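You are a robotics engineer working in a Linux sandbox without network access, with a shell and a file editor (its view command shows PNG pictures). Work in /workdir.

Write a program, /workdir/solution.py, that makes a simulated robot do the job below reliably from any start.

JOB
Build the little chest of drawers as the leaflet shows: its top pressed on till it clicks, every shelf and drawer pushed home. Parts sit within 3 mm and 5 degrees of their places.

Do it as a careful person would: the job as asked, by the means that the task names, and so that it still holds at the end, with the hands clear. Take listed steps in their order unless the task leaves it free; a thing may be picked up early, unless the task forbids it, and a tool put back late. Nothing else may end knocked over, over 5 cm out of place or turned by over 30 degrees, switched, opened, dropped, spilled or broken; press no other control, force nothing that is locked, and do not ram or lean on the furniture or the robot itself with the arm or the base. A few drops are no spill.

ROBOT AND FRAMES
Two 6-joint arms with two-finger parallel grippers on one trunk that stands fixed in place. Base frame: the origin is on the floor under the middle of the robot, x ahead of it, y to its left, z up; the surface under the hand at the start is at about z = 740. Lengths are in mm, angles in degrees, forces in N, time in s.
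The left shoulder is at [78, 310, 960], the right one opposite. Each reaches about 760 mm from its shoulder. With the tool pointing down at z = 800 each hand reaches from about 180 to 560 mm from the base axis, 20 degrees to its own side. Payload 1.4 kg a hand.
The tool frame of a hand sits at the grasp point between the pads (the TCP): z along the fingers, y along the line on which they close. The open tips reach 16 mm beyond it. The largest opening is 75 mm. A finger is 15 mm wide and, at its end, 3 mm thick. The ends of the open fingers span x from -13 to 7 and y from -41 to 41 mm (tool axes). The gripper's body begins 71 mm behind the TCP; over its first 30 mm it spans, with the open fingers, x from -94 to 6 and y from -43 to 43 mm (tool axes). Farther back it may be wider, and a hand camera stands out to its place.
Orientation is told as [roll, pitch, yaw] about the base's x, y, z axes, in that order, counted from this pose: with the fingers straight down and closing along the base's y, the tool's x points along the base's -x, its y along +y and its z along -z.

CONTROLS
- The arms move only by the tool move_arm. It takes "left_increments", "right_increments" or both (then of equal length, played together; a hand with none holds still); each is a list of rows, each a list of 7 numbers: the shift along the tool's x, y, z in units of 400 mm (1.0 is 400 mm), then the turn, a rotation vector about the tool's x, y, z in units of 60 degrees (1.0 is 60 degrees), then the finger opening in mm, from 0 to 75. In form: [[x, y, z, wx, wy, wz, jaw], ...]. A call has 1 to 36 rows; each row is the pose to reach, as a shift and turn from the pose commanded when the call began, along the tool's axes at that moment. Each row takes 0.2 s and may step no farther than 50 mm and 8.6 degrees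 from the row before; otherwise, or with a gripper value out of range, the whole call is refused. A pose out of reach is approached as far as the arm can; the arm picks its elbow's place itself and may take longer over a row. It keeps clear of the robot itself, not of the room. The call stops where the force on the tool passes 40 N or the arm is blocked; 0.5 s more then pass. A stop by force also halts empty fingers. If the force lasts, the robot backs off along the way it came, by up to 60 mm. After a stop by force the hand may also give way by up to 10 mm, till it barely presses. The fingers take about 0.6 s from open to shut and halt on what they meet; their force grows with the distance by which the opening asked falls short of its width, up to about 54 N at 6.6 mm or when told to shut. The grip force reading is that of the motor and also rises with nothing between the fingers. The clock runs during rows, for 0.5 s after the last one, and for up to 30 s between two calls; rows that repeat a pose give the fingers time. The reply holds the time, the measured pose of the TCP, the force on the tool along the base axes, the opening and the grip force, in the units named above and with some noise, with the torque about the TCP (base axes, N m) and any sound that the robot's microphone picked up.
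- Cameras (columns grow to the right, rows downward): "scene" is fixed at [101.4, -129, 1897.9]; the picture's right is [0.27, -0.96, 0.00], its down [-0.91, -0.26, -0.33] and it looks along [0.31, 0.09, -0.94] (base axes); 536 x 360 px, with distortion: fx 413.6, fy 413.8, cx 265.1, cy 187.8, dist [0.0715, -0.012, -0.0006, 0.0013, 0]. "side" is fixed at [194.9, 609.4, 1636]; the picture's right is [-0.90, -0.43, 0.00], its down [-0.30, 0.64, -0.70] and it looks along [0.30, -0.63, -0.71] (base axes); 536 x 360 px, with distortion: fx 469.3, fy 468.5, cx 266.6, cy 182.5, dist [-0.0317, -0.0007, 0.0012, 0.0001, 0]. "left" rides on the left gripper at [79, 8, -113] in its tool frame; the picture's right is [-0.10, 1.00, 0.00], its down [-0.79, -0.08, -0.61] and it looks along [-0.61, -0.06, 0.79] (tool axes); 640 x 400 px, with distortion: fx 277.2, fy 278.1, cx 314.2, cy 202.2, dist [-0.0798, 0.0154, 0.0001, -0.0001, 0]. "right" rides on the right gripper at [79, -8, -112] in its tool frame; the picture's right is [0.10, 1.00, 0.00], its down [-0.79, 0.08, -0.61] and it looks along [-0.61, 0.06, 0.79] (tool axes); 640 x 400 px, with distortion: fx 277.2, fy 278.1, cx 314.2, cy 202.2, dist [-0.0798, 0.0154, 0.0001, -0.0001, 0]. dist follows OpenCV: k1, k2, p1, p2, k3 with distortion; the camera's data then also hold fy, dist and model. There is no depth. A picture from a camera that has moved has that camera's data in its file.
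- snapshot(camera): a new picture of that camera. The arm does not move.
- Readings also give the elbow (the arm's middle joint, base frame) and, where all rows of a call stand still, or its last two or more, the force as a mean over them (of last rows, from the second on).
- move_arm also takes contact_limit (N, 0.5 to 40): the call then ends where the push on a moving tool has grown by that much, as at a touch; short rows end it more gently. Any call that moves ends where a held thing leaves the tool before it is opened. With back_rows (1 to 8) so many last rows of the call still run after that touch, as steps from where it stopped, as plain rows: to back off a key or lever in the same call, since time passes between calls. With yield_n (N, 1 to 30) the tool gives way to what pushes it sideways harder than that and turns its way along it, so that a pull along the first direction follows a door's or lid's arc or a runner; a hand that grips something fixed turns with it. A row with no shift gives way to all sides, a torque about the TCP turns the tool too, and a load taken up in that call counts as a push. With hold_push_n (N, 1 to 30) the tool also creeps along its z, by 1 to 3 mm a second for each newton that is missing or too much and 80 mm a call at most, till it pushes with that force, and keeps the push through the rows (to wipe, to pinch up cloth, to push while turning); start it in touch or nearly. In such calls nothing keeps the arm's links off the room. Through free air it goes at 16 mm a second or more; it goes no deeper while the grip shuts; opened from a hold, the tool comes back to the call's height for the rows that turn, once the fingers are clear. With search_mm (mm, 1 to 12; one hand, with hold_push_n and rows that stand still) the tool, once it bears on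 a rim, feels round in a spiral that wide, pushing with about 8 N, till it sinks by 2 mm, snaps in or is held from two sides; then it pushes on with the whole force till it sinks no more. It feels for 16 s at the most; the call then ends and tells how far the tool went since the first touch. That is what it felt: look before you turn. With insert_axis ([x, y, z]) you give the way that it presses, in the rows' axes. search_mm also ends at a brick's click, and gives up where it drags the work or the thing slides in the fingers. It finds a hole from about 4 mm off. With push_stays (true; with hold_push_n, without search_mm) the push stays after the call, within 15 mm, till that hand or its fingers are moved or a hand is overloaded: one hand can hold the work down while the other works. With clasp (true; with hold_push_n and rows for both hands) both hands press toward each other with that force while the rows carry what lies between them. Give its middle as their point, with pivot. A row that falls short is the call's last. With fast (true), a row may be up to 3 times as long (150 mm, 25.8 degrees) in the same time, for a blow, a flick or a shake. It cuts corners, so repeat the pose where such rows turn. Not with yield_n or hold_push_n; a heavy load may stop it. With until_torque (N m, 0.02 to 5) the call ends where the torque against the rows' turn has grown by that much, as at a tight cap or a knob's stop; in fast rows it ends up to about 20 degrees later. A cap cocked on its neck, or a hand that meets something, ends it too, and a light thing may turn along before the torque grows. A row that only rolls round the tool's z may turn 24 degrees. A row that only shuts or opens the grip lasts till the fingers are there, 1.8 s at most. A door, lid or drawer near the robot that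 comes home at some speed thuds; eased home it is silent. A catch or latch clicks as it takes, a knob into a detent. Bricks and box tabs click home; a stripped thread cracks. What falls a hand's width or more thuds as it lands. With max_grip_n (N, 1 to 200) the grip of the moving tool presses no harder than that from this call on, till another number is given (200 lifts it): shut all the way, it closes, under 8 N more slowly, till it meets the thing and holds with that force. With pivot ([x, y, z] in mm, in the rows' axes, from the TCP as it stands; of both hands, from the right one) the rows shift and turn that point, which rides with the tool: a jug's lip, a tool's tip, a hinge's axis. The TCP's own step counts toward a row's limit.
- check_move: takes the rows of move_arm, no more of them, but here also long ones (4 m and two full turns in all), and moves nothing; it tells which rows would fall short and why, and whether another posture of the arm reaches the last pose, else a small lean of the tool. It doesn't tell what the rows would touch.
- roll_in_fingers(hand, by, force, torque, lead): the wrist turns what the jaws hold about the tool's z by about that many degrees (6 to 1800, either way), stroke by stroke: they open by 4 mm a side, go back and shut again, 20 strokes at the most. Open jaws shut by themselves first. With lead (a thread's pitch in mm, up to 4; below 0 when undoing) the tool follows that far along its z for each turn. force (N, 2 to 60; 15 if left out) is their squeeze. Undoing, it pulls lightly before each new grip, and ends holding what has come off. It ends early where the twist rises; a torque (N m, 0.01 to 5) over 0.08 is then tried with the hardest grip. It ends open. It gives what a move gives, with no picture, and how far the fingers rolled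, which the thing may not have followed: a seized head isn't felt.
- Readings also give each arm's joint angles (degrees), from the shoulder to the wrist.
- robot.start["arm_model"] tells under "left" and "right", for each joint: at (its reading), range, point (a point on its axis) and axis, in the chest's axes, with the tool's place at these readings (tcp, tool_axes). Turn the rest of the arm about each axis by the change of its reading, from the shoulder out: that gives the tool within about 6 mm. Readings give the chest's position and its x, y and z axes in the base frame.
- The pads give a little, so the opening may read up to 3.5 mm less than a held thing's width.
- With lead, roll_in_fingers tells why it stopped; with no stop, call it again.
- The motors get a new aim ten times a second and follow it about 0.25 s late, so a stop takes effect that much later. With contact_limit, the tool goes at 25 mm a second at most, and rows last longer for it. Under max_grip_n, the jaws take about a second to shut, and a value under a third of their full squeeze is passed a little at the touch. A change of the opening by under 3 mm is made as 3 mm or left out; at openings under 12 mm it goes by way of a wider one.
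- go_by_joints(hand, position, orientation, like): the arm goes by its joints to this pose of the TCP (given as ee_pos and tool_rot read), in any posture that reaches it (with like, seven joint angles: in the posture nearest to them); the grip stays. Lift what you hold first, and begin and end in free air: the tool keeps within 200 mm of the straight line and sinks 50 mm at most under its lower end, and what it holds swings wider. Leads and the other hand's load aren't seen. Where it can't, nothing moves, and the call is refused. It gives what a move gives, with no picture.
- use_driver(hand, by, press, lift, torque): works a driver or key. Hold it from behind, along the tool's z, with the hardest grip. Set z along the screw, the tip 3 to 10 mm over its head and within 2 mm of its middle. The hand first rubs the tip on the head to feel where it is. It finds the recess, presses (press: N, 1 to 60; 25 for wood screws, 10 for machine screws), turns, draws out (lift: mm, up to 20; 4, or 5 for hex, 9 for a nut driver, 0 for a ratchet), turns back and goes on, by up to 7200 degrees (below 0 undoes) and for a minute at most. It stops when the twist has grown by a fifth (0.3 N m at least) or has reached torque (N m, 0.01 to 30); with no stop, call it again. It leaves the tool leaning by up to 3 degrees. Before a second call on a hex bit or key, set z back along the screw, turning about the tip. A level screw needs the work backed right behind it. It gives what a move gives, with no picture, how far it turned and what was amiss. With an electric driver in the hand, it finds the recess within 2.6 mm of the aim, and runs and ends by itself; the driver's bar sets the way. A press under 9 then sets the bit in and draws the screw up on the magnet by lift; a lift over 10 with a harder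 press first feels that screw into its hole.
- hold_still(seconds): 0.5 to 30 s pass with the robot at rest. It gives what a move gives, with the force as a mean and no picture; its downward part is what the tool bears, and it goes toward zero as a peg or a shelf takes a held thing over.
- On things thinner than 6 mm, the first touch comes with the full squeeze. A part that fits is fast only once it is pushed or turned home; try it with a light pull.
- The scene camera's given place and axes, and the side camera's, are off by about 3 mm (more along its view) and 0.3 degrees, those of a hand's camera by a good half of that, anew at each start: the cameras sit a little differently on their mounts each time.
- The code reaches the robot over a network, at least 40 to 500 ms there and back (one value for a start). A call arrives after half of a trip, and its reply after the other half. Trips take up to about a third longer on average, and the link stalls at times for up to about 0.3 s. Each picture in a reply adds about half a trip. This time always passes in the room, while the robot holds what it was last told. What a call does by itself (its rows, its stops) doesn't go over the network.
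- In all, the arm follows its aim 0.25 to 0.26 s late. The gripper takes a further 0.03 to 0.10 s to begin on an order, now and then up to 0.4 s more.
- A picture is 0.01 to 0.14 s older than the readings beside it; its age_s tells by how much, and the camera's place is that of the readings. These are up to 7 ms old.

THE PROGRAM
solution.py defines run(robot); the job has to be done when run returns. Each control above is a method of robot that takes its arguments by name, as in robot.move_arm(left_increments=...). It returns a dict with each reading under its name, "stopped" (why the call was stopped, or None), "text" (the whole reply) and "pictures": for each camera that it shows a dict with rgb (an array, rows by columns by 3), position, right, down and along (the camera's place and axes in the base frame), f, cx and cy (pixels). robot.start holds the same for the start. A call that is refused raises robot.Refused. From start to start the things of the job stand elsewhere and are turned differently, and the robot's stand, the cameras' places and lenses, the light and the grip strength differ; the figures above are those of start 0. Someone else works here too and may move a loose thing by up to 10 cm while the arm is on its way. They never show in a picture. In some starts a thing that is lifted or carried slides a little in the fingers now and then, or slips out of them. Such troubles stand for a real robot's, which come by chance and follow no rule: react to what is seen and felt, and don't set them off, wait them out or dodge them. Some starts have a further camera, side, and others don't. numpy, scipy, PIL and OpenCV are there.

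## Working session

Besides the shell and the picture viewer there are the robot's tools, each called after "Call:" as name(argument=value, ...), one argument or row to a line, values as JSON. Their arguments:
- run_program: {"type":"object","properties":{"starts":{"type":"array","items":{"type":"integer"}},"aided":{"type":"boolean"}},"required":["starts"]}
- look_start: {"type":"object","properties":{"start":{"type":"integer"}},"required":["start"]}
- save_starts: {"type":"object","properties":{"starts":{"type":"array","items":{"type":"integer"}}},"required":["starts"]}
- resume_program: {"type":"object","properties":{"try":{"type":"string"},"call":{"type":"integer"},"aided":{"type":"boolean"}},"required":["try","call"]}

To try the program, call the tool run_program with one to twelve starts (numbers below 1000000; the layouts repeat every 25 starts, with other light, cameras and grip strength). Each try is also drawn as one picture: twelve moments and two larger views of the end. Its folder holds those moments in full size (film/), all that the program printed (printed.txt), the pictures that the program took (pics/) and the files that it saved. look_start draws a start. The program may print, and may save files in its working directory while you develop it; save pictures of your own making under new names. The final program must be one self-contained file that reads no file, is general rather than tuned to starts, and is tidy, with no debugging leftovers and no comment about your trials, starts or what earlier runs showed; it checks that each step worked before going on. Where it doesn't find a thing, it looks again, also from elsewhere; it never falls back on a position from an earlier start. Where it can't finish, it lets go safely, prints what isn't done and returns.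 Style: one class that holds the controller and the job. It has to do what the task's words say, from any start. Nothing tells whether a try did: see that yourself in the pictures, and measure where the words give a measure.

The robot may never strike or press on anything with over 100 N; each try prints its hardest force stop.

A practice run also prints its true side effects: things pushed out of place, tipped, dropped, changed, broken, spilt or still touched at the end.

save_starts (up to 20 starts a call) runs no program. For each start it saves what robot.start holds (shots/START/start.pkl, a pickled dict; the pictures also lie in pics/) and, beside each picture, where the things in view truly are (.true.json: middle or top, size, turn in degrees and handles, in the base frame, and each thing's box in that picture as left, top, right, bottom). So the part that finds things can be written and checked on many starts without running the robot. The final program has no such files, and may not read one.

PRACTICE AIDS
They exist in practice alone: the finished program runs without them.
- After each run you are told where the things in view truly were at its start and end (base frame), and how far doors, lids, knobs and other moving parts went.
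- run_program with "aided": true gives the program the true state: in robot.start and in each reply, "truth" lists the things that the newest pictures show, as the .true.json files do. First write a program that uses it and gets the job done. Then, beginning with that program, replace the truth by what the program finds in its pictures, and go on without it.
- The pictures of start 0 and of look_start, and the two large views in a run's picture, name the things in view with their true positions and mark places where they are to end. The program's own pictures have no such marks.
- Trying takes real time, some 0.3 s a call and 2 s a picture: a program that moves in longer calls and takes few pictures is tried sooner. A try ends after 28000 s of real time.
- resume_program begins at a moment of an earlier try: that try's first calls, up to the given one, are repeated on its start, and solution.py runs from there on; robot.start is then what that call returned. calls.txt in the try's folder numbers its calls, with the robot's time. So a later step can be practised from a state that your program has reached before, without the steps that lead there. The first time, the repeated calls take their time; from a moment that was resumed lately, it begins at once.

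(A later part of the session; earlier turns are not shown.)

```bash
cd /workdir && cat s/c_arms.py s/e_paths.py
```

```text
# ---------------------------------------------------------------- kinematics

JOINTS = [0, 1, 3, 4, 5, 6]  # the readings that belong to real joints
BASE, OFFSET, SAG, LASH, SLACK, MOUNT = (slice(a, b) for a, b in
                                         ((0, 5), (5, 11), (11, 17), (17, 23), (23, 29), (29, 35)))
SLACK_SPREAD = np.array([.12, .08, .08, .1, .1, .1]) * DEG
ERROR_SPREAD = np.r_[7, 7, 4, DEG, DEG,  # the shoulder's place and tilt
                     np.array([1, 1.5, 1.5, 2, 2, 2]) * DEG,  # the joints' zeros
                     np.array([0, .05, .1, .4, .8, 0]) * DEG,  # their sag per N m
                     np.array([.2, .04, .04, .04, .1, .1]) * DEG,  # their backlash
                     SLACK_SPREAD, 1.8, 1.8, 1.8, np.full(3, .2 * DEG)]  # the rest, and the camera's mount
STIFFNESS = np.array([80, 80, 80, 10, 10, 10]) * 1000.  # N mm per radian
FRICTION = np.array([.28, .8, .75, .6, .5, .38]) * DEG  # how far each joint trails its command
TREMORS = FRICTION * list(product([1], *[(1, -1)] * 5))  # swings that free all joints


def forward(arm, joints):
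    """Tool pose, and a point and the direction of each joint's axis. Takes stacks of joint angles too."""
    angles = (joints - arm.zero)[..., None, None]
    steps = np.eye(4) + np.sin(angles) * arm.screws + (1 - np.cos(angles)) * (arm.screws @ arm.screws)
    frames = [steps[..., 0, :, :]]
    for i in range(1, 6):
        frames.append(frames[-1] @ steps[..., i, :, :])
    lines = np.stack(frames, -3) @ arm.lines
    return frames[-1] @ arm.rest, lines[..., :3, 0], lines[..., :3, 1]


def inverse(arm, goals, seed, rounds=12):
    """Joint angles for a stack of tool poses, and by how many mm each is missed."""
    joints = np.array(np.broadcast_to(seed, (len(goals), 6)))
    for _ in range(rounds):
        tools, points, axes = forward(arm, joints)
        turn = rotvec(goals[:, :3, :3] @ tools[:, :3, :3].transpose(0, 2, 1))
        error = np.c_[goals[:, :3, 3] - tools[:, :3, 3], 200 * turn]
        miss = np.linalg.norm(error, axis=1)
        if miss.max() < .01:
            break
        effect = np.concatenate([np.cross(axes, tools[:, None, :3, 3] - points), 200 * axes], -1)
        step = np.linalg.solve(effect @ effect.transpose(0, 2, 1) + 30 * np.eye(6), effect @ error[..., None])[..., 0]
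        step *= np.minimum(1, .5 / (np.abs(step).max(1, keepdims=True) + 1e-9))
        joints = np.clip(joints + step, *arm.limits)
    return joints, miss


def load_middle(arm):
    return apply(arm.load.local, (arm.load.shape.low + arm.load.shape.high) / 2)


def gravity_torques(arm, joints):
    """Roughly the torque in N m that the arm's weight puts on each joint."""
    tool, points, axes = forward(arm, joints)
    weights = ((points[2], 8, 2), (points[3], 7, 3), (points[4], 4, 4), (apply(tool, (-44, 0, -110)), 9, 6))
    if arm.load:
        weights += ((apply(tool, load_middle(arm)), WEIGHTS[arm.load.kind], 6),)
    return sum((np.cross(place - points, (0, 0, -newtons / 1000)) * axes).sum(1) * (np.arange(6) < carriers)
               for place, newtons, carriers in weights)


def bend(arm, joints, force, point):
    """By how much the soft joints must be led ahead for a point of the tool to exert a force."""
    tool, points, axes = forward(arm, joints)
    return np.cross(axes, apply(tool, point) - points) @ force / STIFFNESS


def base_error(arm):
    shoulder = pose(place=arm.lines[0, :3, 0])
    return shoulder @ twisted(np.r_[arm.errors[BASE], 0]) @ inv(shoulder)


def joint_errors(arm, joints):
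    errors = arm.errors
    return errors[OFFSET] + errors[SAG] * gravity_torques(arm, joints) + errors[LASH] * arm.backlash + errors[SLACK]


def body_gap(arm, joints):
    """For each row of joint angles, how far hand, camera and wrist stay off the robot's stand and shoulder."""
    tools, points, _ = forward(arm, joints)
    eye = tools[:, :3, :3] @ EYE + tools[:, :3, 3]
    rim = HAND_RIM @ tools[:, :3, :3].transpose(0, 2, 1) + tools[:, None, :3, 3]
    gaps = [(places - STAND.high)[..., ::2].max(-1).min(1) - radius
            for places, radius in ((eye[:, None], 25), (rim, 8), (points[:, 3:5], 50))]
    off_shoulder = np.maximum(np.linalg.norm(eye[:, :2] - arm.lines[0, :2, 0], axis=1) - 105, eye[:, 2] - 1060)
    return np.min([*gaps, off_shoulder], 0)


def read_pose(reply, hand):
    roll, pitch, yaw = reply[hand + "_tool_rot"]
    return tool_at(*reply[hand + "_ee_pos"], yaw, -pitch, roll)


class ChestBuilder:
    """The controller and the job."""

    def __init__(self, robot):
        self.robot = robot
        self.random = np.random.default_rng(0)
        self.covariance = np.zeros((0, 0))
        self.heard, self.mishaps = "", 0
        self.left, self.right = self.arms = [self.make_arm(hand) for hand in HANDS]
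        self.scene = SimpleNamespace(parent=None, local=camera_pose(robot.start["pictures"]["scene"]),
                                     block=self.add_state([3, 3, 5, *[.3 * DEG] * 3]))
        self.things = []
        self.board = self.add_thing("board", "brown")
        self.plinth, self.top = self.add_thing("plinth"), self.add_thing("top")
        self.uprights = [self.add_thing(kind) for kind in UPRIGHTS]
        self.back = self.add_thing("back", None)
        self.shelves = [self.add_thing("shelf") for _ in range(4)]
        self.drawers = [self.add_thing("drawer", colour) for colour in ("blue", "yellow", "red") for _ in range(2)]

    # ------------------------------------------------------------ arms

    def make_arm(self, hand):
        start = self.robot.start
        model = start["arm_model"][hand]
        chest = np.array(start["chest position"]).round()
        points, axes = np.array(model["point"])[JOINTS] + chest, unit(np.array(model["axis"])[JOINTS])
        screws = np.zeros((6, 4, 4))
        screws[:, :3, :3], screws[:, :3, 3] = [skew(axis) for axis in axes], np.cross(points, axes)
        u, _, vt = np.linalg.svd(np.array(model["tool_axes"]).T)
        zero, tool = np.array(model["at"])[JOINTS] * DEG, read_pose(start, hand)
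        return SimpleNamespace(
            hand=hand, side=1 if hand == "left" else -1, zero=zero, screws=screws,
            lines=np.stack([np.c_[points, np.ones(6)], np.c_[axes, np.zeros(6)]], -1),
            rest=pose(u @ vt, model["tcp"] + chest), limits=np.array(model["range"])[JOINTS].T * DEG,
            mount=inv(tool) @ camera_pose(start["pictures"][hand]), joints=zero.copy(), command=zero.copy(),
            commanded=tool, in_step=False, lead=np.zeros(6), bias=np.zeros(6), backlash=np.zeros(6), tremor=TREMORS[12],
            errors=np.zeros(len(ERROR_SPREAD)), block=self.add_state(ERROR_SPREAD),
            haven=None, focus=np.zeros(3), jaw=75., gap=start[hand + "_finger_gap"],
            load=None, grip=None, opening=75., width=0.)

    def tool(self, arm, joints=None):
        """The true pose of the tool, as well as it is known."""
        joints = arm.joints if joints is None else joints
        return base_error(arm) @ forward(arm, joints + joint_errors(arm, joints))[0]

    def solve(self, arm, goals):
        """The joint readings at which the tool truly takes these poses, and the misses."""
        goals = inv(base_error(arm)) @ np.array(goals)
        outward = goals[:, :2, 3] - arm.lines[0, :2, 0]
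        seeds = np.tile(np.array([0, 10, 100, 40, 90, 0]) * DEG, (len(goals), 1))
        seeds[:, 0] = -np.arctan2(outward[:, 1], outward[:, 0])
        joints, miss = inverse(arm, goals, seeds, 25)
        return joints - joint_errors(arm, joints[len(joints) // 2]), miss

    def reach_margin(self, arm, goals):
        """Degrees by which each pose stays off the joints' limits, a straight elbow, the robot's body and the parts."""
        joints, miss = self.solve(arm, goals)
        margins = np.minimum(joints - arm.limits[0], arm.limits[1] - joints) / DEG
        margins[:, 2] = np.minimum(margins[:, 2], (joints[:, 2] / DEG - 26) / 2)
        gaps = np.minimum(body_gap(arm, joints), self.wrist_gap(arm, joints))
        return np.where(miss < 1, np.minimum(margins.min(1), gaps / 2), -10 - miss)

    def sense(self, arm, reading, rough_joints):
        """Takes in a tool pose as read. The more the arm has moved, the less is known of its slack."""
        joints = inverse(arm, reading[None], rough_joints)[0][0]
        step = joints - arm.joints
        arm.joints, arm.backlash = joints, np.clip(arm.backlash + step / (.18 * DEG), -1, 1)
        travel = np.abs(step).max() / DEG
        keep = np.exp(-travel / 25)
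        slack = np.arange(arm.block.start, arm.block.stop)[SLACK]
        arm.errors[SLACK] *= keep
        self.covariance[slack] *= keep
        self.covariance[:, slack] *= keep
        self.covariance[slack, slack] += (1 - keep ** 2 + .08 * np.clip(travel - .1, 0, 1)) * SLACK_SPREAD ** 2

    def take(self, arm, reply):
        self.sense(arm, read_pose(reply, arm.hand), np.array(reply[arm.hand + "_joint angles"])[JOINTS] * DEG)
        for each in self.arms:
            each.gap = reply[each.hand + "_finger_gap"]

    def send(self, arm, commands):
        """Plays joint commands as rows of tool poses."""
        poses, last = [], arm.commanded
        for goal in forward(arm, np.array(commands))[0]:
            distance, angle = apart(last, goal)
            count = int(max(distance / 46, angle / 7.5)) + 1
            poses += [between(last, goal, k / count) for k in range(1, count + 1)]
            last = goal
        for first in range(0, len(poses), 36):
            steps = [inv(arm.commanded) @ goal for goal in poses[first:first + 36]]
            rows = [np.r_[s[:3, 3] / 400, rotvec(s[:3, :3]) / DEG / 60, arm.jaw].tolist() for s in steps]
            try:
                reply = self.robot.move_arm(**{arm.hand + "_increments": rows})
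            except self.robot.Refused as refusal:
                raise RuntimeError(f"a move of the {arm.hand} arm was refused") from refusal
            arm.commanded = poses[first:first + 36][-1]
            self.take(arm, reply)
            self.heard += "".join(line for line in reply["text"].splitlines() if line.startswith("heard"))
            short = "out of reach" in reply["text"]
            halted = reply["stopped"] or (short and apart(arm.commanded, read_pose(reply, arm.hand))[0] > 15)
            for reset in self.arms if reply["stopped"] else [arm] * short:
                reset.command, reset.commanded = reset.joints.copy(), forward(reset, reset.joints)[0]
                reset.in_step = False
            for each in self.arms:
                gone = each.gap < 1.2 or (each is arm and "left the tool" in str(reply["stopped"]))
                if each.load and (gone or abs(each.gap - each.width) > 2.5):
                    self.lose(each)
            if halted:
                raise RuntimeError(f"the {arm.hand} arm was stopped")
            if short:
                return
        arm.command = np.array(commands[-1])

    def lose(self, arm):
        """A thing has left its grip. It may have fallen, or be caught in the fingers in some other way."""
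        thing, slid = arm.load, arm.gap > 1.2 and abs(arm.gap - arm.width) < 1.5
        if slid and thing.kind not in FACE_HEIGHT:
            raise RuntimeError(f"the {thing.kind} has slid in the fingers")
        arm.width = arm.gap
        thing.known, thing.fallen = False, True
        if arm.gap < 1.2:
            arm.load = None
            self.put(thing, None, self.place(thing), 0, 0)
        raise RuntimeError(f"the {thing.kind} slipped")

    def get_in_step(self, arm):
        """Rows are relative, so after a stop the commanded pose is set anew, once the hand is in free air."""
        if arm.in_step or self.clearance(self.moving_points(arm), self.tool(arm)[None])[0] < 20:
            return
        goal = forward(arm, arm.joints)[0]
        angles = Rotation.from_matrix(goal[:3, :3] @ np.diag([-1, 1, -1])).as_euler("xyz", degrees=True)
        command = arm.joints.copy()
        try:
            reply = self.robot.go_by_joints(hand=arm.hand, position=goal[:3, 3].tolist(), orientation=angles.tolist(),
                                            like=np.insert(command / DEG, 2, 0).tolist())
        except self.robot.Refused:
            return
        arm.command, arm.commanded, arm.in_step, arm.bias = command, goal, not reply["stopped"], np.zeros(6)
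        self.take(arm, reply)

    def follow(self, arm, path, tremor=None, push=None):
        """Leads the joints along a path, ahead of what friction and the load hold back.

        A tremor (a size for each row) keeps the joints from sticking. A push (a force for each row)
        is exerted at the point that the hand works with.
        """
        last, commands = arm.joints, []
        for row, joints in enumerate(path):
            if tremor is None:
                arm.lead = np.clip(arm.lead + 8 * (joints - last), -FRICTION, FRICTION)
            else:
                arm.lead = arm.tremor * tremor[row] * (-1) ** (len(path) - row)
            commands.append(joints + arm.bias + arm.lead)
            if arm.load:
                commands[-1] += bend(arm, joints, (0, 0, WEIGHTS[arm.load.kind]), load_middle(arm))
            if push is not None:
                commands[-1] += bend(arm, joints, push[row], arm.focus)
            last = joints
        self.send(arm, commands)
        if tremor is not None and max(tremor) > 0:
            arm.backlash = np.zeros(6)

    def work_with(self, arm, point, way=np.zeros(3)):
        """Sets the point of the tool that works, and picks the tremor that moves it least, or mainly along a way."""
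        tool, points, axes = forward(arm, arm.joints)
        swings = TREMORS @ np.cross(axes, apply(tool, point) - points)
        harm = np.linalg.norm(swings - .7 * np.outer(swings @ way, way), axis=1)
        arm.focus, arm.tremor = point, TREMORS[harm.argmin()]

    def joint_path(self, arm, tools):
        joints, miss = inverse(arm, inv(base_error(arm)) @ np.array(tools), arm.joints, 25)
        if miss[-1] > 8:
            raise RuntimeError(f"a pose is out of the {arm.hand} arm's reach")
        return [q - joint_errors(arm, q) for q in joints]

    def move(self, arm, *goals, step=35):
        """Moves the tool in straight lines through true poses, easing in and out."""
        corners = [self.tool(arm), *goals]
        lengths = [max(distance / step, angle / 6) + 1e-6 for distance, angle in map(apart, corners, corners[1:])]
        tools = []
        for start, end, length in zip(corners, goals, lengths):
            tools += [between(start, end, share) for share in eased(int(1.25 * length) + 1)]
        self.follow(arm, self.joint_path(arm, tools + tools[-1:]))

    def settle(self, arm, goal, within, tries):
        """In free air, goes to a pose with a fading tremor till the working point is within so many mm of its aim."""
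        for _ in range(tries):
            start = self.tool(arm)
            count = int(max(apart(start, goal)) / 8) + 1
            path = self.joint_path(arm, [between(start, goal, min(k / count, 1)) for k in range(1, count + 11)])
            self.follow(arm, path, np.r_[np.full(count, 1.5), np.linspace(2.1, .7, 9), 0])
            tool = self.tool(arm)
            if apart(tool, goal)[0] > 18:
                raise RuntimeError(f"something holds the {arm.hand} arm up")
            arm.bias = np.clip(arm.bias + .6 * (path[-1] - arm.joints), -1.2 * DEG, 1.2 * DEG)
            if np.hypot(np.linalg.norm(apply(tool, arm.focus) - apply(goal, arm.focus)), apart(tool, goal)[1]) < within:
                break

    def set_jaw(self, arm, jaw, rows=4):
        arm.jaw = float(jaw)
        self.send(arm, [arm.command] * rows)

    # ------------------------------------------------------------ free paths

    def other(self, arm):
        return self.right if arm is self.left else self.left

    def moving_points(self, arm, jaw=None):
        """Points of the hand and of what it holds, in the tool's frame."""
        points = hand_points(arm.gap if jaw is None else jaw)
        if arm.load:
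            points = np.vstack([points, apply(arm.load.local, SKINS[arm.load.kind])])
        return points

    def room(self, world, ignore=(), give=0, most=40):
        """For each row of points, how near it comes to the room and to the parts as last seen.

        The table and the board count as so many mm farther off as give says.
        """
        nearest = np.minimum(world[..., 2] - (BOARD_TOP - 9) + give, most)
        skipped = [*ignore, self.left.load, self.right.load]
        solids = [(thing.shape, self.place(thing), give * (thing is self.board))
                  for thing in self.things if not any(thing is other for other in skipped)]
        for shape, frame, extra in solids + [(SURROUNDINGS, self.board.local, 0)] * self.board.known:
            local = apply(inv(frame), world)
            close = ((local > shape.low - most) & (local < shape.high + most)).all(-1)
            nearest[close] = np.minimum(nearest[close], outside(shape, local[close]) + extra)
        return nearest.min(1)

    def clearance(self, points, tools, ignore=(), give=0):
        """For each tool pose, the room around these points of the tool."""
        if len(tools) > 60:
            return np.concatenate([self.clearance(points, half, ignore, give) for half in np.array_split(tools, 2)])
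        return self.room(np.einsum("nij,pj->npi", tools[:, :3, :3], points) + tools[:, None, :3, 3], ignore, give)

    def wrist_gap(self, arm, joints):
        """For each row of joint angles, the room around the wrist's motors."""
        return self.room(apply(base_error(arm), forward(arm, joints)[1][:, 3:5]), most=80) - 40

    def arm_balls(self, arm, joints):
        """Centres of balls of about 45 mm radius that cover an arm from its elbow on, and its load."""
        tools, points, _ = forward(arm, joints)
        hand = np.array([[-44, 0, -160], [-65, 0, -100], [-15, 0, -100], [55, 0, -112], [-20, 0, -35], [-55, 0, -60.]])
        if arm.load:
            corners = apply(arm.load.local, box(*np.c_[arm.load.shape.low, arm.load.shape.high].ravel()))
            hand = np.vstack([hand, (corners + load_middle(arm)) / 2])
        hand = np.einsum("...ij,pj->...pi", tools[..., :3, :3], hand) + tools[..., None, :3, 3]
        links = [points[..., 2, :] * (1 - s) + points[..., 3, :] * s for s in (0, .25, .5, .75, 1)]
        return np.concatenate([np.stack([*links, points[..., 4, :]], -2), hand], -2)

    def arm_gap(self, arm, joints):
        """For each row of joint angles, the gap to the other arm."""
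        theirs = self.arm_balls(self.other(arm), self.other(arm).joints)
        return np.linalg.norm(self.arm_balls(arm, joints)[:, :, None] - theirs, axis=-1).min((1, 2)) - 90

    def raised(self, arm, tool, rise):
        """The pose lifted, and drawn toward the shoulder as far as it must be to stay in reach."""
        inward = unit(arm.lines[0, :2, 0] - tool[:2, 3])
        options = [at(*way * inward, rise) @ tool @ at(pitch=-lean) for lean in (0, 15) for way in range(0, 200, 20)]
        return options[np.argmax(np.minimum(self.reach_margin(arm, options), 2))]

    def freedom(self, arm, joints, points):
        """For each row of joint angles, the tool's place and its room to all that it might hit."""
        tools = base_error(arm) @ forward(arm, joints + joint_errors(arm, joints[len(joints) // 2]))[0]
        return tools[:, :3, 3], np.min([self.clearance(points, tools), self.wrist_gap(arm, joints),
                                        self.arm_gap(arm, joints), body_gap(arm, joints) + 15], 0)

    def road_map(self, arm, goal, points):
        """Joint angles: the start, the goal, both lifted, and free detours, some of them over the board's near half."""
        start = self.tool(arm)
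        lifted = [self.raised(arm, tool, rise) for tool in (start, goal) for rise in (30, 70, 120, 180, 250)]
        nodes = np.vstack([arm.joints, self.solve(arm, [goal])[0], self.solve(arm, lifted)[0]])
        detours = nodes[0] + self.random.random((150, 1)) * (nodes[1] - nodes[0])
        sets = [detours + self.random.normal((0, -20, 0, 0, 0, 0), 20, (150, 6)) * DEG]
        if arm.load:
            tools = jostled(base_error(arm) @ forward(arm, detours)[0], 0, (12, 12, 40), self.random)
            tools[:, 0, 3] = self.board.local[0, 3] + LANE + self.random.uniform(-45, 25, 150)
            tools[:, 2, 3] = BOARD_TOP + self.random.uniform(90, 200, 150)
            sets.append(self.solve(arm, tools)[0])
        for detours in np.clip(sets, *arm.limits * .96):
            places, free = self.freedom(arm, detours, points)
            nodes = np.vstack([nodes, detours[(free > 28) & (places[:, 2] < 1150) & (places[:, 0] > 170)][:35]])
        return nodes

    def road_costs(self, arm, nodes, points):
        """Each road's length and cost: more where a load would fall far, off the table or behind the chest."""
        lengths = np.linalg.norm((nodes[:, None] - nodes) * (1, 1, 1, .6, .6, .4), axis=2) + .1
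        costs, standing = lengths.copy(), self.top.parent is self.plinth
        for share in (.2, .5, .8) * bool(arm.load):
            tools = base_error(arm) @ forward(arm, nodes[:, None] * share + nodes * (1 - share))[0]
            across, height = (inv(self.board.local) @ tools)[..., ::2, 3].transpose(2, 0, 1)
            astray = across - LANE if standing else np.minimum(across - LANE, 0)
            costs += lengths * np.abs(height) / 100 * (1 + (astray / 60) ** 2)
            if standing:
                local = inv(self.chest()) @ tools
                rim = np.vstack([HAND_RIM[::2], points[-len(SKINS[arm.load.kind])::6]])
                rim = rim @ local[..., :3, :3].swapaxes(-1, -2) + local[..., None, :3, 3]
                costs[(np.abs(rim) < (85, 100, 185)).all(-1).any(-1)] *= 3
        return lengths, costs

    def route(self, arm, goal, points):
        """The corners of a short free way through joint space, from a road map that is checked as needed."""
        nodes = self.road_map(arm, goal, points)
        lengths, costs = self.road_costs(arm, nodes, points)
        ends, end_rooms = map(np.concatenate, zip(*[self.freedom(arm, nodes[k:k + 1], points) for k in (0, 1)]))

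        def is_free(joints, margin):
            places, free = self.freedom(arm, joints, points)
            needed = (end_rooms - 3 + .08 * np.linalg.norm(places[:, None] - ends, axis=2)).min(1)
            return (free >= np.minimum(needed, margin)).all()

        for margin in (25, 14, 6):
            roads, checked = costs.copy(), set()
            while True:
                before, chain = dijkstra(roads, indices=0, return_predecessors=True)[1], [1]
                while chain[0] > 0:
                    chain.insert(0, before[chain[0]])
                if chain[0] < 0:
                    break
                unchecked = [road for road in zip(chain, chain[1:]) if road not in checked]
                if not unchecked:
                    return nodes[chain]
                a, b = max(unchecked, key=lambda road: lengths[road])
                checked.add((a, b))
                if not (is_free(np.linspace(nodes[a], nodes[b], 6)[1:-1], margin)
                        and is_free(np.linspace(nodes[a], nodes[b], int(lengths[a, b] * 30) + 2), margin)):
                    roads[a, b] = roads[b, a] = 0
        raise RuntimeError(f"the {arm.hand} arm finds no free way")

    def travel(self, arm, goal, jaw=None):
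        """Goes by the joints to a pose, around whatever is in the way."""
        if self.reach_margin(arm, [goal])[0] < -5:
            raise RuntimeError(f"a pose is out of the {arm.hand} arm's reach")
        self.get_in_step(arm)
        corners, path = self.route(arm, goal, self.moving_points(arm, max(arm.gap, jaw or 0))), []
        for a, b in zip(corners, corners[1:]):
            path += [a + (b - a) * share for share in eased(int(np.abs(b - a).max() / (4.5 * DEG)) + 1)]
        arm.jaw, arm.haven = arm.jaw if jaw is None else float(jaw), None
        self.follow(arm, path + path[-1:])
        if apart(self.tool(arm), goal)[0] > 30:
            raise RuntimeError(f"something holds the {arm.hand} arm up")
        arm.haven = goal
        self.get_in_step(arm)

    def park(self, arm):
        goal = tool_at(170, arm.side * 460, 1010, arm.side * 20, 5)
        if not arm.load and apart(self.tool(arm), goal)[0] > 40:
            self.travel(arm, goal)

    def survey(self):
        """Finds the parts, then shows them to each hand's camera from several sides to learn the arms' errors."""
        for arm in self.arms:
            self.park(arm)
        self.find_board()
        for arm in self.arms:
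            trusted = 0
            for spot in TOURS[arm.hand]:
                goal = self.board.local @ tool_at(*spot)
                if self.reach_margin(arm, [goal])[0] > 3:
                    self.travel(arm, goal)
                    view = self.look(arm)
                    trusted += view.trusted
                    if view.trusted and trusted > 2:
                        self.search_all(view)
            self.park(arm)
            if trusted < 3:
                raise RuntimeError(f"the {arm.hand} hand's camera does not make out the parts")
```

```bash
cd /workdir && cat build.sh; for f in tmp/x_drops.py tmp/x_panels.py tmp/x_2252.py tmp/x_res.py tmp/x_now.py tmp/x_plain.py tmp/g1.py tmp/g2.py ed.py off.py; do echo "--- $f"; cat $f; done; cat tmp/slips.txt | cut -c1-160 | head -60
```

```text
#!/bin/bash
# build.sh [dev files...]: core.py = the program; solution.py = core + dev files
cd /workdir; cat s/[a-z]_*.py > core.py; cat core.py "$@" > solution.py
rm -rf tmp/tickets; mkdir -p tmp/tickets; chmod 777 tmp/tickets
--- tmp/x_drops.py
def script(b):
    rng = np.random.default_rng(int(time.time()) + 1000 * ticket())
    class Chance:
        def __contains__(s, name): return rng.random() < {'back': .03, 'right': .15, 'divid': .15, 'left': .15, 'top': .3}.get(name, .1)
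        def remove(s, name): pass
    Dev.drops = Chance(); b.wide = 16
    b.random = rng
    b.build()
--- tmp/x_panels.py
def script(b):
    k = ticket(); rng = np.random.default_rng(int(time.time()) + 1000 * k)
    b.drops = [['back'], ['divid'], ['left'], ['right'], ['back'], ['divid', 'back']][k % 6]; b.wide = 14
    b.say('DROPS', b.drops); print(b.drops)
    b.random = rng
    import itertools
    steps = Dev.steps; Dev.steps = lambda s: itertools.islice(steps(s), 7)
    b.build()
    for line in open('log.txt'):
        if 'TROUBLE' in line: print(line.strip())
--- tmp/x_2252.py
RESUME = '/workdir/runs/044_start2252/ck_s4_112.pkl'
def script(b):
    d = b.uprights[1]; d.fallen = True; b.put(d, None, at(z=70) @ b.place(d), 0, 0); b.let_move(b.plinth, 5, 3); b.let_move(b.top, 3, 2)
    for a in b.arms:
        b.take(a, b.robot.start); a.in_step = False; a.load = None; a.jaw = 75. if a.gap > 40 else 0.; a.haven = None; a.lead = np.zeros(6)
        a.command, a.commanded = a.joints.copy(), forward(a, a.joints)[0]
    for a in b.arms: b.get_in_step(a); b.say(a.hand, a.in_step, a.gap)
    b.build()
--- tmp/x_res.py
RESUME = '/workdir/runs/CK'
def script(b):
    b.stepno -= 1; n = 7 - b.stepno
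    import itertools
    steps = Dev.steps; Dev.steps = lambda s: itertools.islice(steps(s), n)
    for t in b.things: t.shape = SHAPES[t.kind]
    b.build()
    for line in open('log.txt'):
        if 'TROUBLE' in line: print(line.strip())
--- tmp/x_now.py
RESUME = '/workdir/runs/046_start2264/ck_end_200.pkl'
def script(b):
    b.stepno -= 1; n = 7 - b.stepno
    import itertools
    steps = Dev.steps; Dev.steps = lambda s: itertools.islice(steps(s), n)
    for t in b.things: t.shape = SHAPES[t.kind]
    b.build()
    for line in open('log.txt'):
        if 'TROUBLE' in line: print(line.strip())
--- tmp/x_plain.py
def script(b):
    b.build()
--- tmp/g1.py
import sys; sys.path.insert(0,'/workdir'); sys.path.insert(0,'/workdir/tmp')
from off import *
def load_end(run):
    b=ChestBuilder.__new__(ChestBuilder); b.__dict__.update(pickle.loads(open(glob.glob('runs/%s/ck_end_*'%run)[0],'rb').read()))
    for t in b.things: t.shape=SHAPES[t.kind]
    return b
if __name__=='__main__':
  for run,kind in (('2263','divider'),('2264','left side'),('2265','left side'),('2266','back'),('2269','back')):
    b=load_end('046_start'+run); d=[t for t in b.things if t.kind==kind][0]; F=b.place(d)
    print(run,kind,d.known,apply(F,middle(kind)).round(),'up',F[2,:3].round(2))
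    base=all_grips(kind)
    for slant in (0,12,-12,24,-24,36,-36):
        ch=[SimpleNamespace(tool=g.tool@at(z=8)@at(roll=slant)@at(z=-8),opening=g.opening,width=g.width,worth=1) for g in base]
        o=' slant %3d'%slant
        for arm in b.arms:
            m=b.grip_merits(arm,d,ch,F); k=m.argmax(); r=b.reach_margin(arm,F@np.array([g.tool for g in ch]))
            o+=' | %s best %.1f n>0 %d reach>0 %d w%d p%s z%s'%(arm.hand,m[k],(m>0).sum(),(r>0).sum(),ch[k].width,ch[k].tool[:3,3].round(),(F@ch[k].tool)[:3,2].round(1))
        print(o,flush=True)
--- tmp/g2.py
import sys; sys.path.insert(0,'/workdir'); sys.path.insert(0,'/workdir/tmp')
from g1 import *
for run,kind in (('2263','divider'),('2264','left side'),('2266','back'),('2269','back')):
    b=load_end('046_start'+run); d=[t for t in b.things if t.kind==kind][0]; F=b.place(d); t=time.time()
    o=sorted(b.grip_options(d,all_grips(kind,(26,-26,36,-36))),key=lambda o:-o[0])
    print(run,kind,len(all_grips(kind,(26,-26,36,-36))),len(o),'%.0fs'%(time.time()-t))
    for m,a,g in o[:4]: print('   %.1f'%m,a.hand,g.width,g.opening,g.tool[:3,3].round(),(F@g.tool)[:3,2].round(2),(F@g.tool)[:3,1].round(2))
--- ed.py
def sub(f,*pairs):
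    p='/workdir/'+f; t=open(p).read()
    for a,b in zip(pairs[::2],pairs[1::2]):
        assert t.count(a)==1,(f,t.count(a),a); t=t.replace(a,b)
    open(p,'w').write(t)
def method(f,name,new):
    """replace a whole method (or add when name starts with + : before that method)"""
    import re
    p='/workdir/'+f; t=open(p).read(); add=name[0]=='+'; name=name.lstrip('+')
    m=re.search(r'(    @staticmethod\n)?    def '+name+r'\(.*?(?=\n    def |\n    @|\n    # ---|\n\n\ndef |\Z)',t,re.S); assert m,name
    t=t[:m.start()]+(new.strip('\n')+'\n' if new.strip() else '')+('\n'+t[m.start():] if add else t[m.end()+(0 if new.strip() else 1):])
    open(p,'w').write(t)
--- off.py
import os; os.environ['OMP_NUM_THREADS']=os.environ['OPENBLAS_NUM_THREADS']='1'
import sys,pickle,time,json,glob; sys.path.insert(0,'/workdir')
from core import *
from mont import mont
cv2.setNumThreads(1)
np.set_printoptions(precision=2,suppress=True,linewidth=170)
class Fake:
    Refused=KeyError
    def __init__(s,start): s.start=start; s.pic=None
    def snapshot(s,camera): return {'pictures':{camera:s.pic or s.start['pictures'][camera]}}
def overlay(b,view,scale=1.5,crop=None,lines=True):
    im=cv2.resize((view.rgb[:,:,::-1]*255).astype(np.uint8),None,fx=scale,fy=scale,interpolation=cv2.INTER_CUBIC)
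    if lines:
      m=b.stretches(view,[t for t in b.things if t.known])
      for o,uv in zip(m.owner,m.uv):
        p,q=(((uv+.5)*scale-.5)*16).round().astype(int); cv2.line(im,tuple(p),tuple(q),[(0,255,0),(255,0,255),(255,255,0)][o%3],1,cv2.LINE_AA,4)
    if view.name!='scene': im=im[::-1,::-1].copy()
    return im if crop is None else im[int(crop[1]*scale):int(crop[3]*scale),int(crop[0]*scale):int(crop[2]*scale)].copy()
def wrap(a): return (a+180)%360-180
021_start35 drawer slipped
023_start1009 drawer slipped
023_start1013 shelf slipped
026_start2007 drawer slipped
026_start2007 top slipped
027_start2008 drawer has slid
027_start2012 drawer has slid
027_start2018 drawer has slid
027_start2018 left side has slid
029_start2051 back has slid
029_start2068 drawer has slid
029_start2068 left side has slid
030_start2067 drawer has slid
030_start2070 top slipped
030_start2073 drawer slipped
030_start2074 drawer has slid
030_start2076 drawer has slid
030_start2093 plinth slipped
031_start2109 drawer has slid
031_start2124 drawer slipped
033_start2135 divider has slid
034_start2153 shelf slipped
034_start2158 back has slid
034_start2158 top slipped
034_start2165 divider has slid
034_start2168 plinth slipped
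034_start2168 top slipped
037_start2200 drawer slipped
037_start2201 left side has slid
037_start2202 shelf slipped
037_start2204 divider has slid
037_start2204 drawer slipped
037_start2207 drawer slipped
038_start2211 drawer has slid
038_start2214 drawer slipped
039_start2220 drawer has slid
039_start2220 drawer slipped
039_start2220 top slipped
042_start2234 drawer slipped
043_start2250 drawer slipped
043_start2252 divider slipped
043_start2257 plinth slipped
043_start2259 drawer slipped
043_start2259 top slipped
044_start2252 drawer slipped
```

```bash
cd /workdir && ./build.sh dev.py tmp/x_plain.py && python -c "import ast;ast.parse(open('solution.py').read())" && cat s/d_seeing.py | sed -n 1,330p
```

```text
    # ------------------------------------------------------------ the filter

    def add_state(self, spread):
        first = len(self.covariance)
        self.covariance = np.pad(self.covariance, (0, len(spread)))
        self.covariance[first:, first:] = np.diag(np.square(spread))
        return slice(first, first + len(spread))

    def add_thing(self, kind, colour="wood"):
        thing = SimpleNamespace(kind=kind, colour=colour, shape=SHAPES[kind], parent=None, local=np.eye(4),
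                                block=self.add_state(np.zeros(6)), known=False, firm=False, guided=False, fallen=False,
                                tumbled=False, shown=0, support=0, knob=0, rim=0)
        self.things.append(thing)
        return thing

    def place(self, node):
        """The pose of a thing, a tool or the fixed camera in the base frame."""
        if node is None:
            return np.eye(4)
        return self.tool(node) if hasattr(node, "hand") else self.place(node.parent) @ node.local

    def sensitivity(self, node):
        """How the filter's states move a thing or tool, as a twist in the base frame."""
        result = np.zeros((6, len(self.covariance)))
        if hasattr(node, "hand"):
            _, points, axes = forward(node, node.joints + joint_errors(node, node.joints))
            turns = adjoint(base_error(node)) @ np.c_[np.cross(points, axes), axes].T
            result[:, node.block] = np.c_[adjoint(pose(place=node.lines[0, :3, 0]))[:, :5], turns,
                                          turns * gravity_torques(node, node.joints), turns * node.backlash, turns,
                                          np.zeros((6, 6))]
        elif node is not None:
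            result[:, node.block] = adjoint(self.place(node))
            result += self.sensitivity(node.parent)
        return result

    def camera(self, name):
        """The true pose of a camera and its sensitivity."""
        if name == "scene":
            return self.place(self.scene), self.sensitivity(self.scene)
        arm = self.arms[HANDS.index(name)]
        frame, effect = self.tool(arm) @ arm.mount @ twisted(arm.errors[MOUNT]), self.sensitivity(arm)
        effect[:, arm.block][:, MOUNT] = adjoint(frame)
        return frame, effect

    def shift(self, change):
        for arm in self.arms:
            arm.errors = arm.errors + change[arm.block]
        for node in (self.scene, *self.things):
            node.local = node.local @ twisted(change[node.block])

    def belief(self):
        return ([arm.errors.copy() for arm in self.arms], [node.local for node in (self.scene, *self.things)],
                self.covariance.copy(), [(thing.shown, thing.support) for thing in self.things])

    def restore(self, belief):
        for arm, errors in zip(self.arms, belief[0]):
            arm.errors = errors.copy()
        for node, local in zip((self.scene, *self.things), belief[1]):
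            node.local = local
        self.covariance = belief[2].copy()
        for thing, marks in zip(self.things, belief[3]):
            thing.shown, thing.support = marks

    def loosen(self, thing, shift, turn, axes=np.eye(4)):
        """Allows that a thing has moved by about so many mm and degrees, along axes given in its own frame."""
        spread = adjoint(axes) * np.r_[np.ones(3) * shift, np.ones(3) * turn * DEG]
        self.covariance[thing.block, thing.block] += spread @ spread.T

    def let_move(self, thing, shift, turn):
        """A held thing may slide in the plane of the pads, any other one on its support."""
        if holder(thing):
            self.loosen(thing, shift * np.array([1, .1, 1]), turn * np.array([.2, 1, .2]), inv(thing.local))
        else:
            self.loosen(thing, shift * np.array([1, 1, .05]), turn * np.array([.05, .05, 1]),
                        pose(self.place(thing)[:3, :3].T))

    def put(self, thing, parent, local, shift, turn):
        thing.parent, thing.local, thing.known, thing.guided = parent, local, not thing.fallen, False
        self.covariance[thing.block] = self.covariance[:, thing.block] = 0
        self.loosen(thing, shift, turn)

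    def doubt(self, frame, effect):
        """The spread in mm of points around a frame."""
        local = adjoint(inv(frame)) @ effect * np.array([1, 1, 1, 60, 60, 60])[:, None]
        return np.sqrt(np.trace(local @ self.covariance @ local.T))

    # ------------------------------------------------------------ seeing

    def tracked(self):
        return [thing for thing in self.things if thing.known and getattr(thing.parent, "known", True)]

    def solids(self, view, without=None):
        """Shape, pose and margin of all that can hide something."""
        found = [(thing.shape, self.place(thing), -.03) for thing in self.tracked() if thing is not without]
        found.append((STAND, np.eye(4), 3))
        for arm in self.arms:
            tool = self.tool(arm)
            found += [(HAND_BODY, tool, 2), *[(FINGER, tool @ frame, 1.5) for frame in finger_frames(arm.gap)]]
            if view.name != arm.hand:
                found += [(LINK, at(*centre), 0) for centre in self.arm_balls(arm, arm.joints)[:6]]
        return found

    def unhidden(self, eye, points, solids):
        rays, clear = points.reshape(-1, 3) - eye, np.ones(points[..., 0].size, bool)
        ends = 1 - .3 / np.linalg.norm(rays, axis=1)
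        for shape, frame, margin in solids:
            clear[clear] = first_hit(shape, apply(inv(frame), eye), rays[clear] @ frame[:3, :3], margin) > ends[clear]
        return clear.reshape(points.shape[:-1])

    def stretches(self, view, group):
        """Short visible stretches of the things' edges, and how the states move them across the picture."""
        camera, camera_effect = self.camera(view.name)
        edges = np.vstack([apply(inv(camera) @ self.place(thing), thing.shape.edges) for thing in group])
        owners = np.repeat(np.arange(len(group)), [len(thing.shape.edges) for thing in group])
        length = np.minimum(np.linalg.norm(np.diff(pixels(view, edges), axis=1)[:, 0], axis=1) / 9, 50)
        counts = np.where(length > .4, np.maximum(length.round(), 1), 0).astype(int)
        edge = np.repeat(np.arange(len(edges)), counts)
        rank = np.arange(len(edge)) - np.repeat(np.cumsum(counts) - counts, counts)
        share = (rank[:, None] + (.12, .88)) / counts[edge, None]
        depth = np.maximum(edges[edge, :, 2], 40)
        share = (share * depth[:, :1] / (share * depth[:, :1] + (1 - share) * depth[:, 1:]))[..., None]
        ends = edges[edge, :1] * (1 - share) + edges[edge, 1:] * share
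        seen = in_picture(view, ends).all(1)
        seen[seen] = self.unhidden(camera[:3, 3], apply(camera, ends[seen]), self.solids(view)).all(1)
        edge, ends = edge[seen], ends[seen]
        uv, middle = pixels(view, ends), ends.mean(1)
        normal = unit(uv[:, 1] - uv[:, 0]) @ [[0, 1], [-1, 0]]
        nudged = pixels(view, middle[:, None] + .05 * camera[:3, :3]) - pixels(view, middle)[:, None]
        slope = (nudged * normal[:, None]).sum(2) / .05
        rows = np.c_[slope, np.cross(apply(camera, middle), slope)]
        effect = np.zeros((len(edge), len(self.covariance)))
        variance = (.35 ** 2 + .2 ** 2 * (slope ** 2).sum(1)) * np.maximum(np.bincount(edge)[edge] / 3, 1)
        for number, thing in enumerate(group):
            mine = owners[edge] == number
            effect[mine] = rows[mine] @ (self.sensitivity(thing) - camera_effect)
            if getattr(thing.parent, "hand", None) == view.name:
                variance[mine] *= 3  # the same view again and again
        return SimpleNamespace(uv=uv, owner=owners[edge], effect=effect, variance=variance)

    def update(self, view, group):
        """Fits a group of things to a picture. Gives the share of edges that fit, or None if too few show."""
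        factor = root(self.covariance)
        total, spread = np.zeros(len(factor)), 1.3
        seen = self.stretches(view, group)
        while len(seen.uv) >= 10:
            effect = seen.effect @ factor
            wander = spread * np.percentile(np.linalg.norm(effect, axis=1), 80)
            if wander < 1.2:
                break
            squares, ways = np.linalg.eigh(effect.T @ effect / len(effect))
            ways = ways.T[-int(np.clip((spread ** 2 * squares > .25).sum(), 1, 7)):]
            contrast = edge_profiles(view, seen.uv, int(min(3 * wander + 3, 50)))
            step = best_shift(contrast, effect @ ways.T, spread, np.clip(wander / 5, .5, 3), self.random) @ ways
            self.shift(factor @ step)
            total, spread = total + step, spread * .3
            seen = self.stretches(view, group)
        for reach in (3, 2):
            if reach == 2:
                seen = self.stretches(view, group)
            if len(seen.uv) < 10:
                return None
            effect, step = seen.effect @ factor, np.zeros(len(factor))
            offsets, trust = nearest_peaks(edge_profiles(view, seen.uv, reach), reach)
            for scale in (.5, .35, .3, .3):
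                weights = trust / (1 + ((offsets - effect @ step) / (scale * reach)) ** 2) ** 2 / seen.variance
                information = np.eye(len(factor)) + effect.T @ (effect * weights[:, None])
                step = np.linalg.solve(information, effect.T @ (weights * offsets) - total)
            self.shift(factor @ step)
            total = total + step
        self.covariance = factor @ np.linalg.solve(information, factor.T)
        fits = trust * np.exp(-(offsets - effect @ step) ** 2)
        for number, thing in enumerate(group):
            mine = seen.owner == number
            thing.shown, thing.support = mine.sum(), fits[mine].sum() / max(mine.sum(), 1)
        return fits.mean()

    def fit(self, view, group, enough=.35, tries=2):
        """Keeps the best of a few updates if enough edges bear it out. Either way it notes each thing's support."""
        for thing in group:
            thing.shown = thing.support = 0
        before, results = self.belief(), []
        for _ in range(tries):
            self.restore(before)
            support = self.update(view, group)
            if support is not None:
                results.append((support, self.belief()))
            if support is None or support > enough + .2:
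                break
        support, after = max(results, key=lambda result: result[0], default=(0, before))
        self.restore(after if support > enough else (*before[:3], after[3]))
        return support > enough

    def snapshot(self, name):
        view = make_view(name, self.robot.snapshot(camera=name)["pictures"][name])
        if name in HANDS:
            arm = self.arms[HANDS.index(name)]
            self.sense(arm, view.given @ inv(arm.mount), arm.joints)
        return view

    def family(self, thing):
        return [thing] + [other for other in self.things if other.parent is thing and other.known]

    def look(self, arm):
        """Takes a picture and fits first the things that are known best, then the others one by one."""
        view, known = self.snapshot(arm.hand), self.tracked()
        for thing in self.things:
            thing.shown = thing.support = 0
        limit = max(1.5, self.doubt(*self.camera(arm.hand)))
        for thing in known:
            if holder(thing):
                self.let_move(thing, .2, .25)
            elif thing is not self.board:
                self.loosen(thing, .04, .03)
            own = self.sensitivity(thing) - self.sensitivity(thing.parent)
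            thing.firm = thing is self.board or self.doubt(self.place(thing), own) < limit
        firm = [thing for thing in known if thing.firm and getattr(thing.parent, "firm", True)]
        view.trusted = self.fit(view, firm, tries=2 + 2 * (limit > 8)) or limit < 4
        if view.trusted:
            self.check_board(view)
            for thing in known:
                if not thing.firm:
                    self.fit(view, [thing] + [child for child in self.family(thing)[1:] if child.firm])
            for thing in known:
                if thing is not self.board and not hasattr(thing.parent, "kind") and not thing.guided:
                    self.check(view, thing)
                if thing.kind == "drawer" and thing.known and thing.parent is not self.plinth and not thing.guided:
                    self.find_knob(view, thing)
                    if thing.tumbled:
                        self.find_opening(view, thing)
        return view

    def colours(self, view, thing, points):
        """The colours at the visible ones of these points of a thing."""
        camera = self.camera(view.name)[0]
        points = apply(self.place(thing), points)
        local = apply(inv(camera), points)
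        seen = in_picture(view, local) & self.unhidden(camera[:3, 3], points, self.solids(view))
        return sample(view.rgb, pixels(view, local[None]))[0, seen]

    def agreement(self, thing):
        """How many stretches of edge the last fit showed of a thing and its parts, and the share that fitted."""
        shown = sum(member.shown for member in self.family(thing))
        return shown, sum(member.shown * member.support for member in self.family(thing)) / max(shown, 1)

    def check_board(self, view):
        """The other poses count from the board's, so it is moved only if it fits clearly better elsewhere."""
        shown, support = self.agreement(self.board)
        if shown > 100 and support < .45:
            before = self.belief()
            self.let_move(self.board, 5, .4)
            if not self.fit(view, self.family(self.board), support + .1, 3):
                self.restore(before)

    def check(self, view, thing):
        """Follows a thing that fits badly: near its old place, then farther off, then tilted or slid in the fingers."""
        shown, support = self.agreement(thing)
        camera, frame = self.camera(view.name)[0], self.place(thing)
        if holder(thing):
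            across = abs(unit(frame[:3, 3] - camera[:3, 3]) @ self.tool(thing.parent)[:3, 1])
            in_sight = thing.kind in FACE_HEIGHT or across > .4
        else:
            in_sight = shown > 60 if len(self.family(thing)) > 1 else from_above(camera, frame[:3, 3])
        if shown <= 20 or support >= .5 or not in_sight or any(other.fallen for other in self.things):
            return
        before, results = self.belief(), []
        held_panel = bool(holder(thing)) and thing.kind in RACK_SLOTS  # it may fit fairly well though it has slid
        doubtful = held_panel or support < .4 if holder(thing) else thing.kind == "drawer" and shown > 50
        for scale, anyhow in ((1, False), (3, False), (1, True))[:2 + doubtful if holder(thing) or shown > 35 else 1]:
            if anyhow and holder(thing):
                thing.local = inv(self.tool(thing.parent)) @ self.slid_pose(thing, view)
            elif anyhow:
                self.loosen(thing, 2, 8)
            self.let_move(thing, 3 * scale, 2.5 * scale)
            enough = .5 if holder(thing) else .55 if anyhow else .42
            if self.fit(view, self.family(thing), max(support + .15, enough), 3):
                results.append((np.prod(self.agreement(thing)), self.belief()))
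            self.restore(before)
            if results and not (holder(thing) and doubtful):
                break
        fitting, belief = max(results, key=lambda result: result[0], default=(0, before))
        if fitting > (1 if held_panel else 1.2) * shown * support + 5:
            self.restore(belief)
        elif support < .25 and not holder(thing):
            thing.known = False
            self.search(view, thing)

    def find_opening(self, view, drawer):
        """Weighs on which face of a drawer a rim is brighter than what lies within, and turns its frame to suit."""
        camera, frame = self.camera(view.name)[0], self.place(drawer)
        eye, flip = apply(inv(frame), camera[:3, 3]) - middle("drawer"), about(middle("drawer"), roll=180)
        points = apply(frame if eye[2] > 0 else frame @ flip, RIM_AND_WITHIN)
        local = apply(inv(camera), points)
        seen = (in_picture(view, local) & self.unhidden(camera[:3, 3], points, self.solids(view, drawer))).all(0)
        if drawer.support > .28 and seen.sum() > 8 and np.linalg.norm(eye) < min(4 * (abs(eye[2]) - 19), 450):
            rim, within = sample(view.rgb, pixels(view, local[:, seen])).mean(2) + .1
            drawer.rim += np.sign(eye[2]) * np.clip((np.median(rim / within) - 1.25) / .15, -1, 1)
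        if drawer.rim < 0:
            self.put(drawer, drawer.parent, drawer.local @ flip, 1, 1)
        drawer.rim = min(abs(drawer.rim), 2)

    def find_knob(self, view, drawer):
        """Weighs at which end of a drawer the knob's outline shows, and turns the drawer's frame to suit."""
        camera, frame = self.camera(view.name)[0], self.place(drawer)
        solids = self.solids(view, drawer) + [(DRAWER_BOX, frame, 0)]
        for sign in (1, -1) * int(drawer.shown > 25 and drawer.support > .4):
            points = apply(frame, KNOB * (sign, 1, 1))
            local = apply(inv(camera), points)
            if in_picture(view, local).all():
                uv = pixels(view, local)
                hull = ConvexHull(uv).vertices
                ring = np.c_[hull, np.roll(hull, -1)]
                ring = ring[self.unhidden(camera[:3, 3], points[ring], solids).all(1)]
                if len(ring) >= 7:
                    drawer.knob += sign * outline_evidence(view, uv[ring], np.ptp(uv, axis=0).max())
        if drawer.knob < 0:
            self.put(drawer, drawer.parent, drawer.local @ at(yaw=180), (1, 1, .5), 1)
        drawer.knob = min(abs(drawer.knob), 3)

    def candidates(self, view, kind, colour, centre, span, level, yaws, step=2.):
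        """Likely poses of a part that stands on this level, found in a plan view of its upper face."""
        camera = self.camera(view.name)[0]
        xs, ys = (np.arange(c - s, c + s, step) for c, s in zip(centre, span))
        grid = np.stack(np.meshgrid(xs, ys, [level + FACE_HEIGHT[kind]], indexing="ij"), -1)[:, :, 0]
        local = apply(inv(camera), grid)
        solids = [] if kind == "board" else self.solids(view)
        clear = self.unhidden(camera[:3, 3], grid[::3, ::3] - (0, 0, 1), solids).repeat(3, 0).repeat(3, 1)
        valid = in_picture(view, local) & clear[:len(xs), :len(ys)] & from_above(camera, grid, .45)
        uv = pixels(view, local)
        tensor = cv2.GaussianBlur(edge_tensor(sample(view.channels, uv)), None, .8)
        maps = (np.dstack([tensor, colour_match(sample(view.rgb, uv), colour)]) * valid[..., None]).astype(np.float32)
```

Call:
run_program(
  starts=[2312],
  aided=true,
)

```text
start 2312: the program ran to its end; ended at 1785 s after 818 calls; force stops 0; side effects: none; picture: runs/058_start2312/film.png
truly, at the start (base frame, mm): chest side middle [556.0, 178.0, 833.0], turned -90.0 degrees; chest divider middle [550.0, 134.0, 833.0], turned -90.0 degrees; chest side middle [556.0, 90.0, 833.0], turned -90.0 degrees; chest back panel middle [550.0, 217.0, 820.0], turned 0.0 degrees; chest shelf middle [375.0, 200.0, 761.0], turned -90.0 degrees; chest shelf middle [375.0, 114.0, 761.0], turned -90.0 degrees; chest shelf middle [375.0, 28.0, 761.0], turned -90.0 degrees; chest shelf middle [375.0, -58.0, 761.0], turned -90.0 degrees; blue screw drawer middle [344.0, -581.0, 768.0], turned 76.0 degrees; blue screw drawer middle [542.0, -360.0, 768.0], turned -90.0 degrees; yellow screw drawer middle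 [339.0, -188.0, 768.0], turned 42.0 degrees; yellow screw drawer middle [551.0, -605.0, 768.0], turned -106.0 degrees; red screw drawer middle [543.0, -445.0, 768.0], turned -90.0 degrees; red screw drawer middle [320.0, -386.0, 768.0], turned 31.0 degrees; chest top middle [556.0, -30.0, 771.0], turned -170.0 degrees; hinge box middle [360.0, -835.0, 748.0], turned -6.0 degrees
truly, at the end (base frame, mm): chest side middle [587.0, -113.0, 835.0], turned -136.0 degrees; chest divider middle [535.0, -154.0, 835.0], turned -136.0 degrees; chest side middle [492.0, -204.0, 835.0], turned -136.0 degrees; chest back panel middle [578.0, -199.0, 838.0], turned -136.0 degrees; chest shelf middle [560.0, -133.0, 861.0], turned -136.0 degrees; chest shelf middle [512.0, -178.0, 861.0], turned -137.0 degrees; chest shelf middle [559.0, -132.0, 815.0], turned -136.0 degrees; chest shelf middle [512.0, -178.0, 815.0], turned -136.0 degrees; blue screw drawer middle [555.0, -127.0, 792.0], turned -136.0 degrees; blue screw drawer middle [507.0, -173.0, 792.0], turned -136.0 degrees; yellow screw drawer middle [555.0, -127.0, 837.0], turned -136.0 degrees; yellow screw drawer middle [507.0, -173.0, 837.0], turned -136.0 degrees; red screw drawer middle [556.0, -127.0, 883.0], turned -136.0 degrees; red screw drawer middle [507.0, -173.0, 883.0], turned -136.0 degrees; chest top middle [535.0, -154.0, 926.0], turned -136.0 degrees
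```

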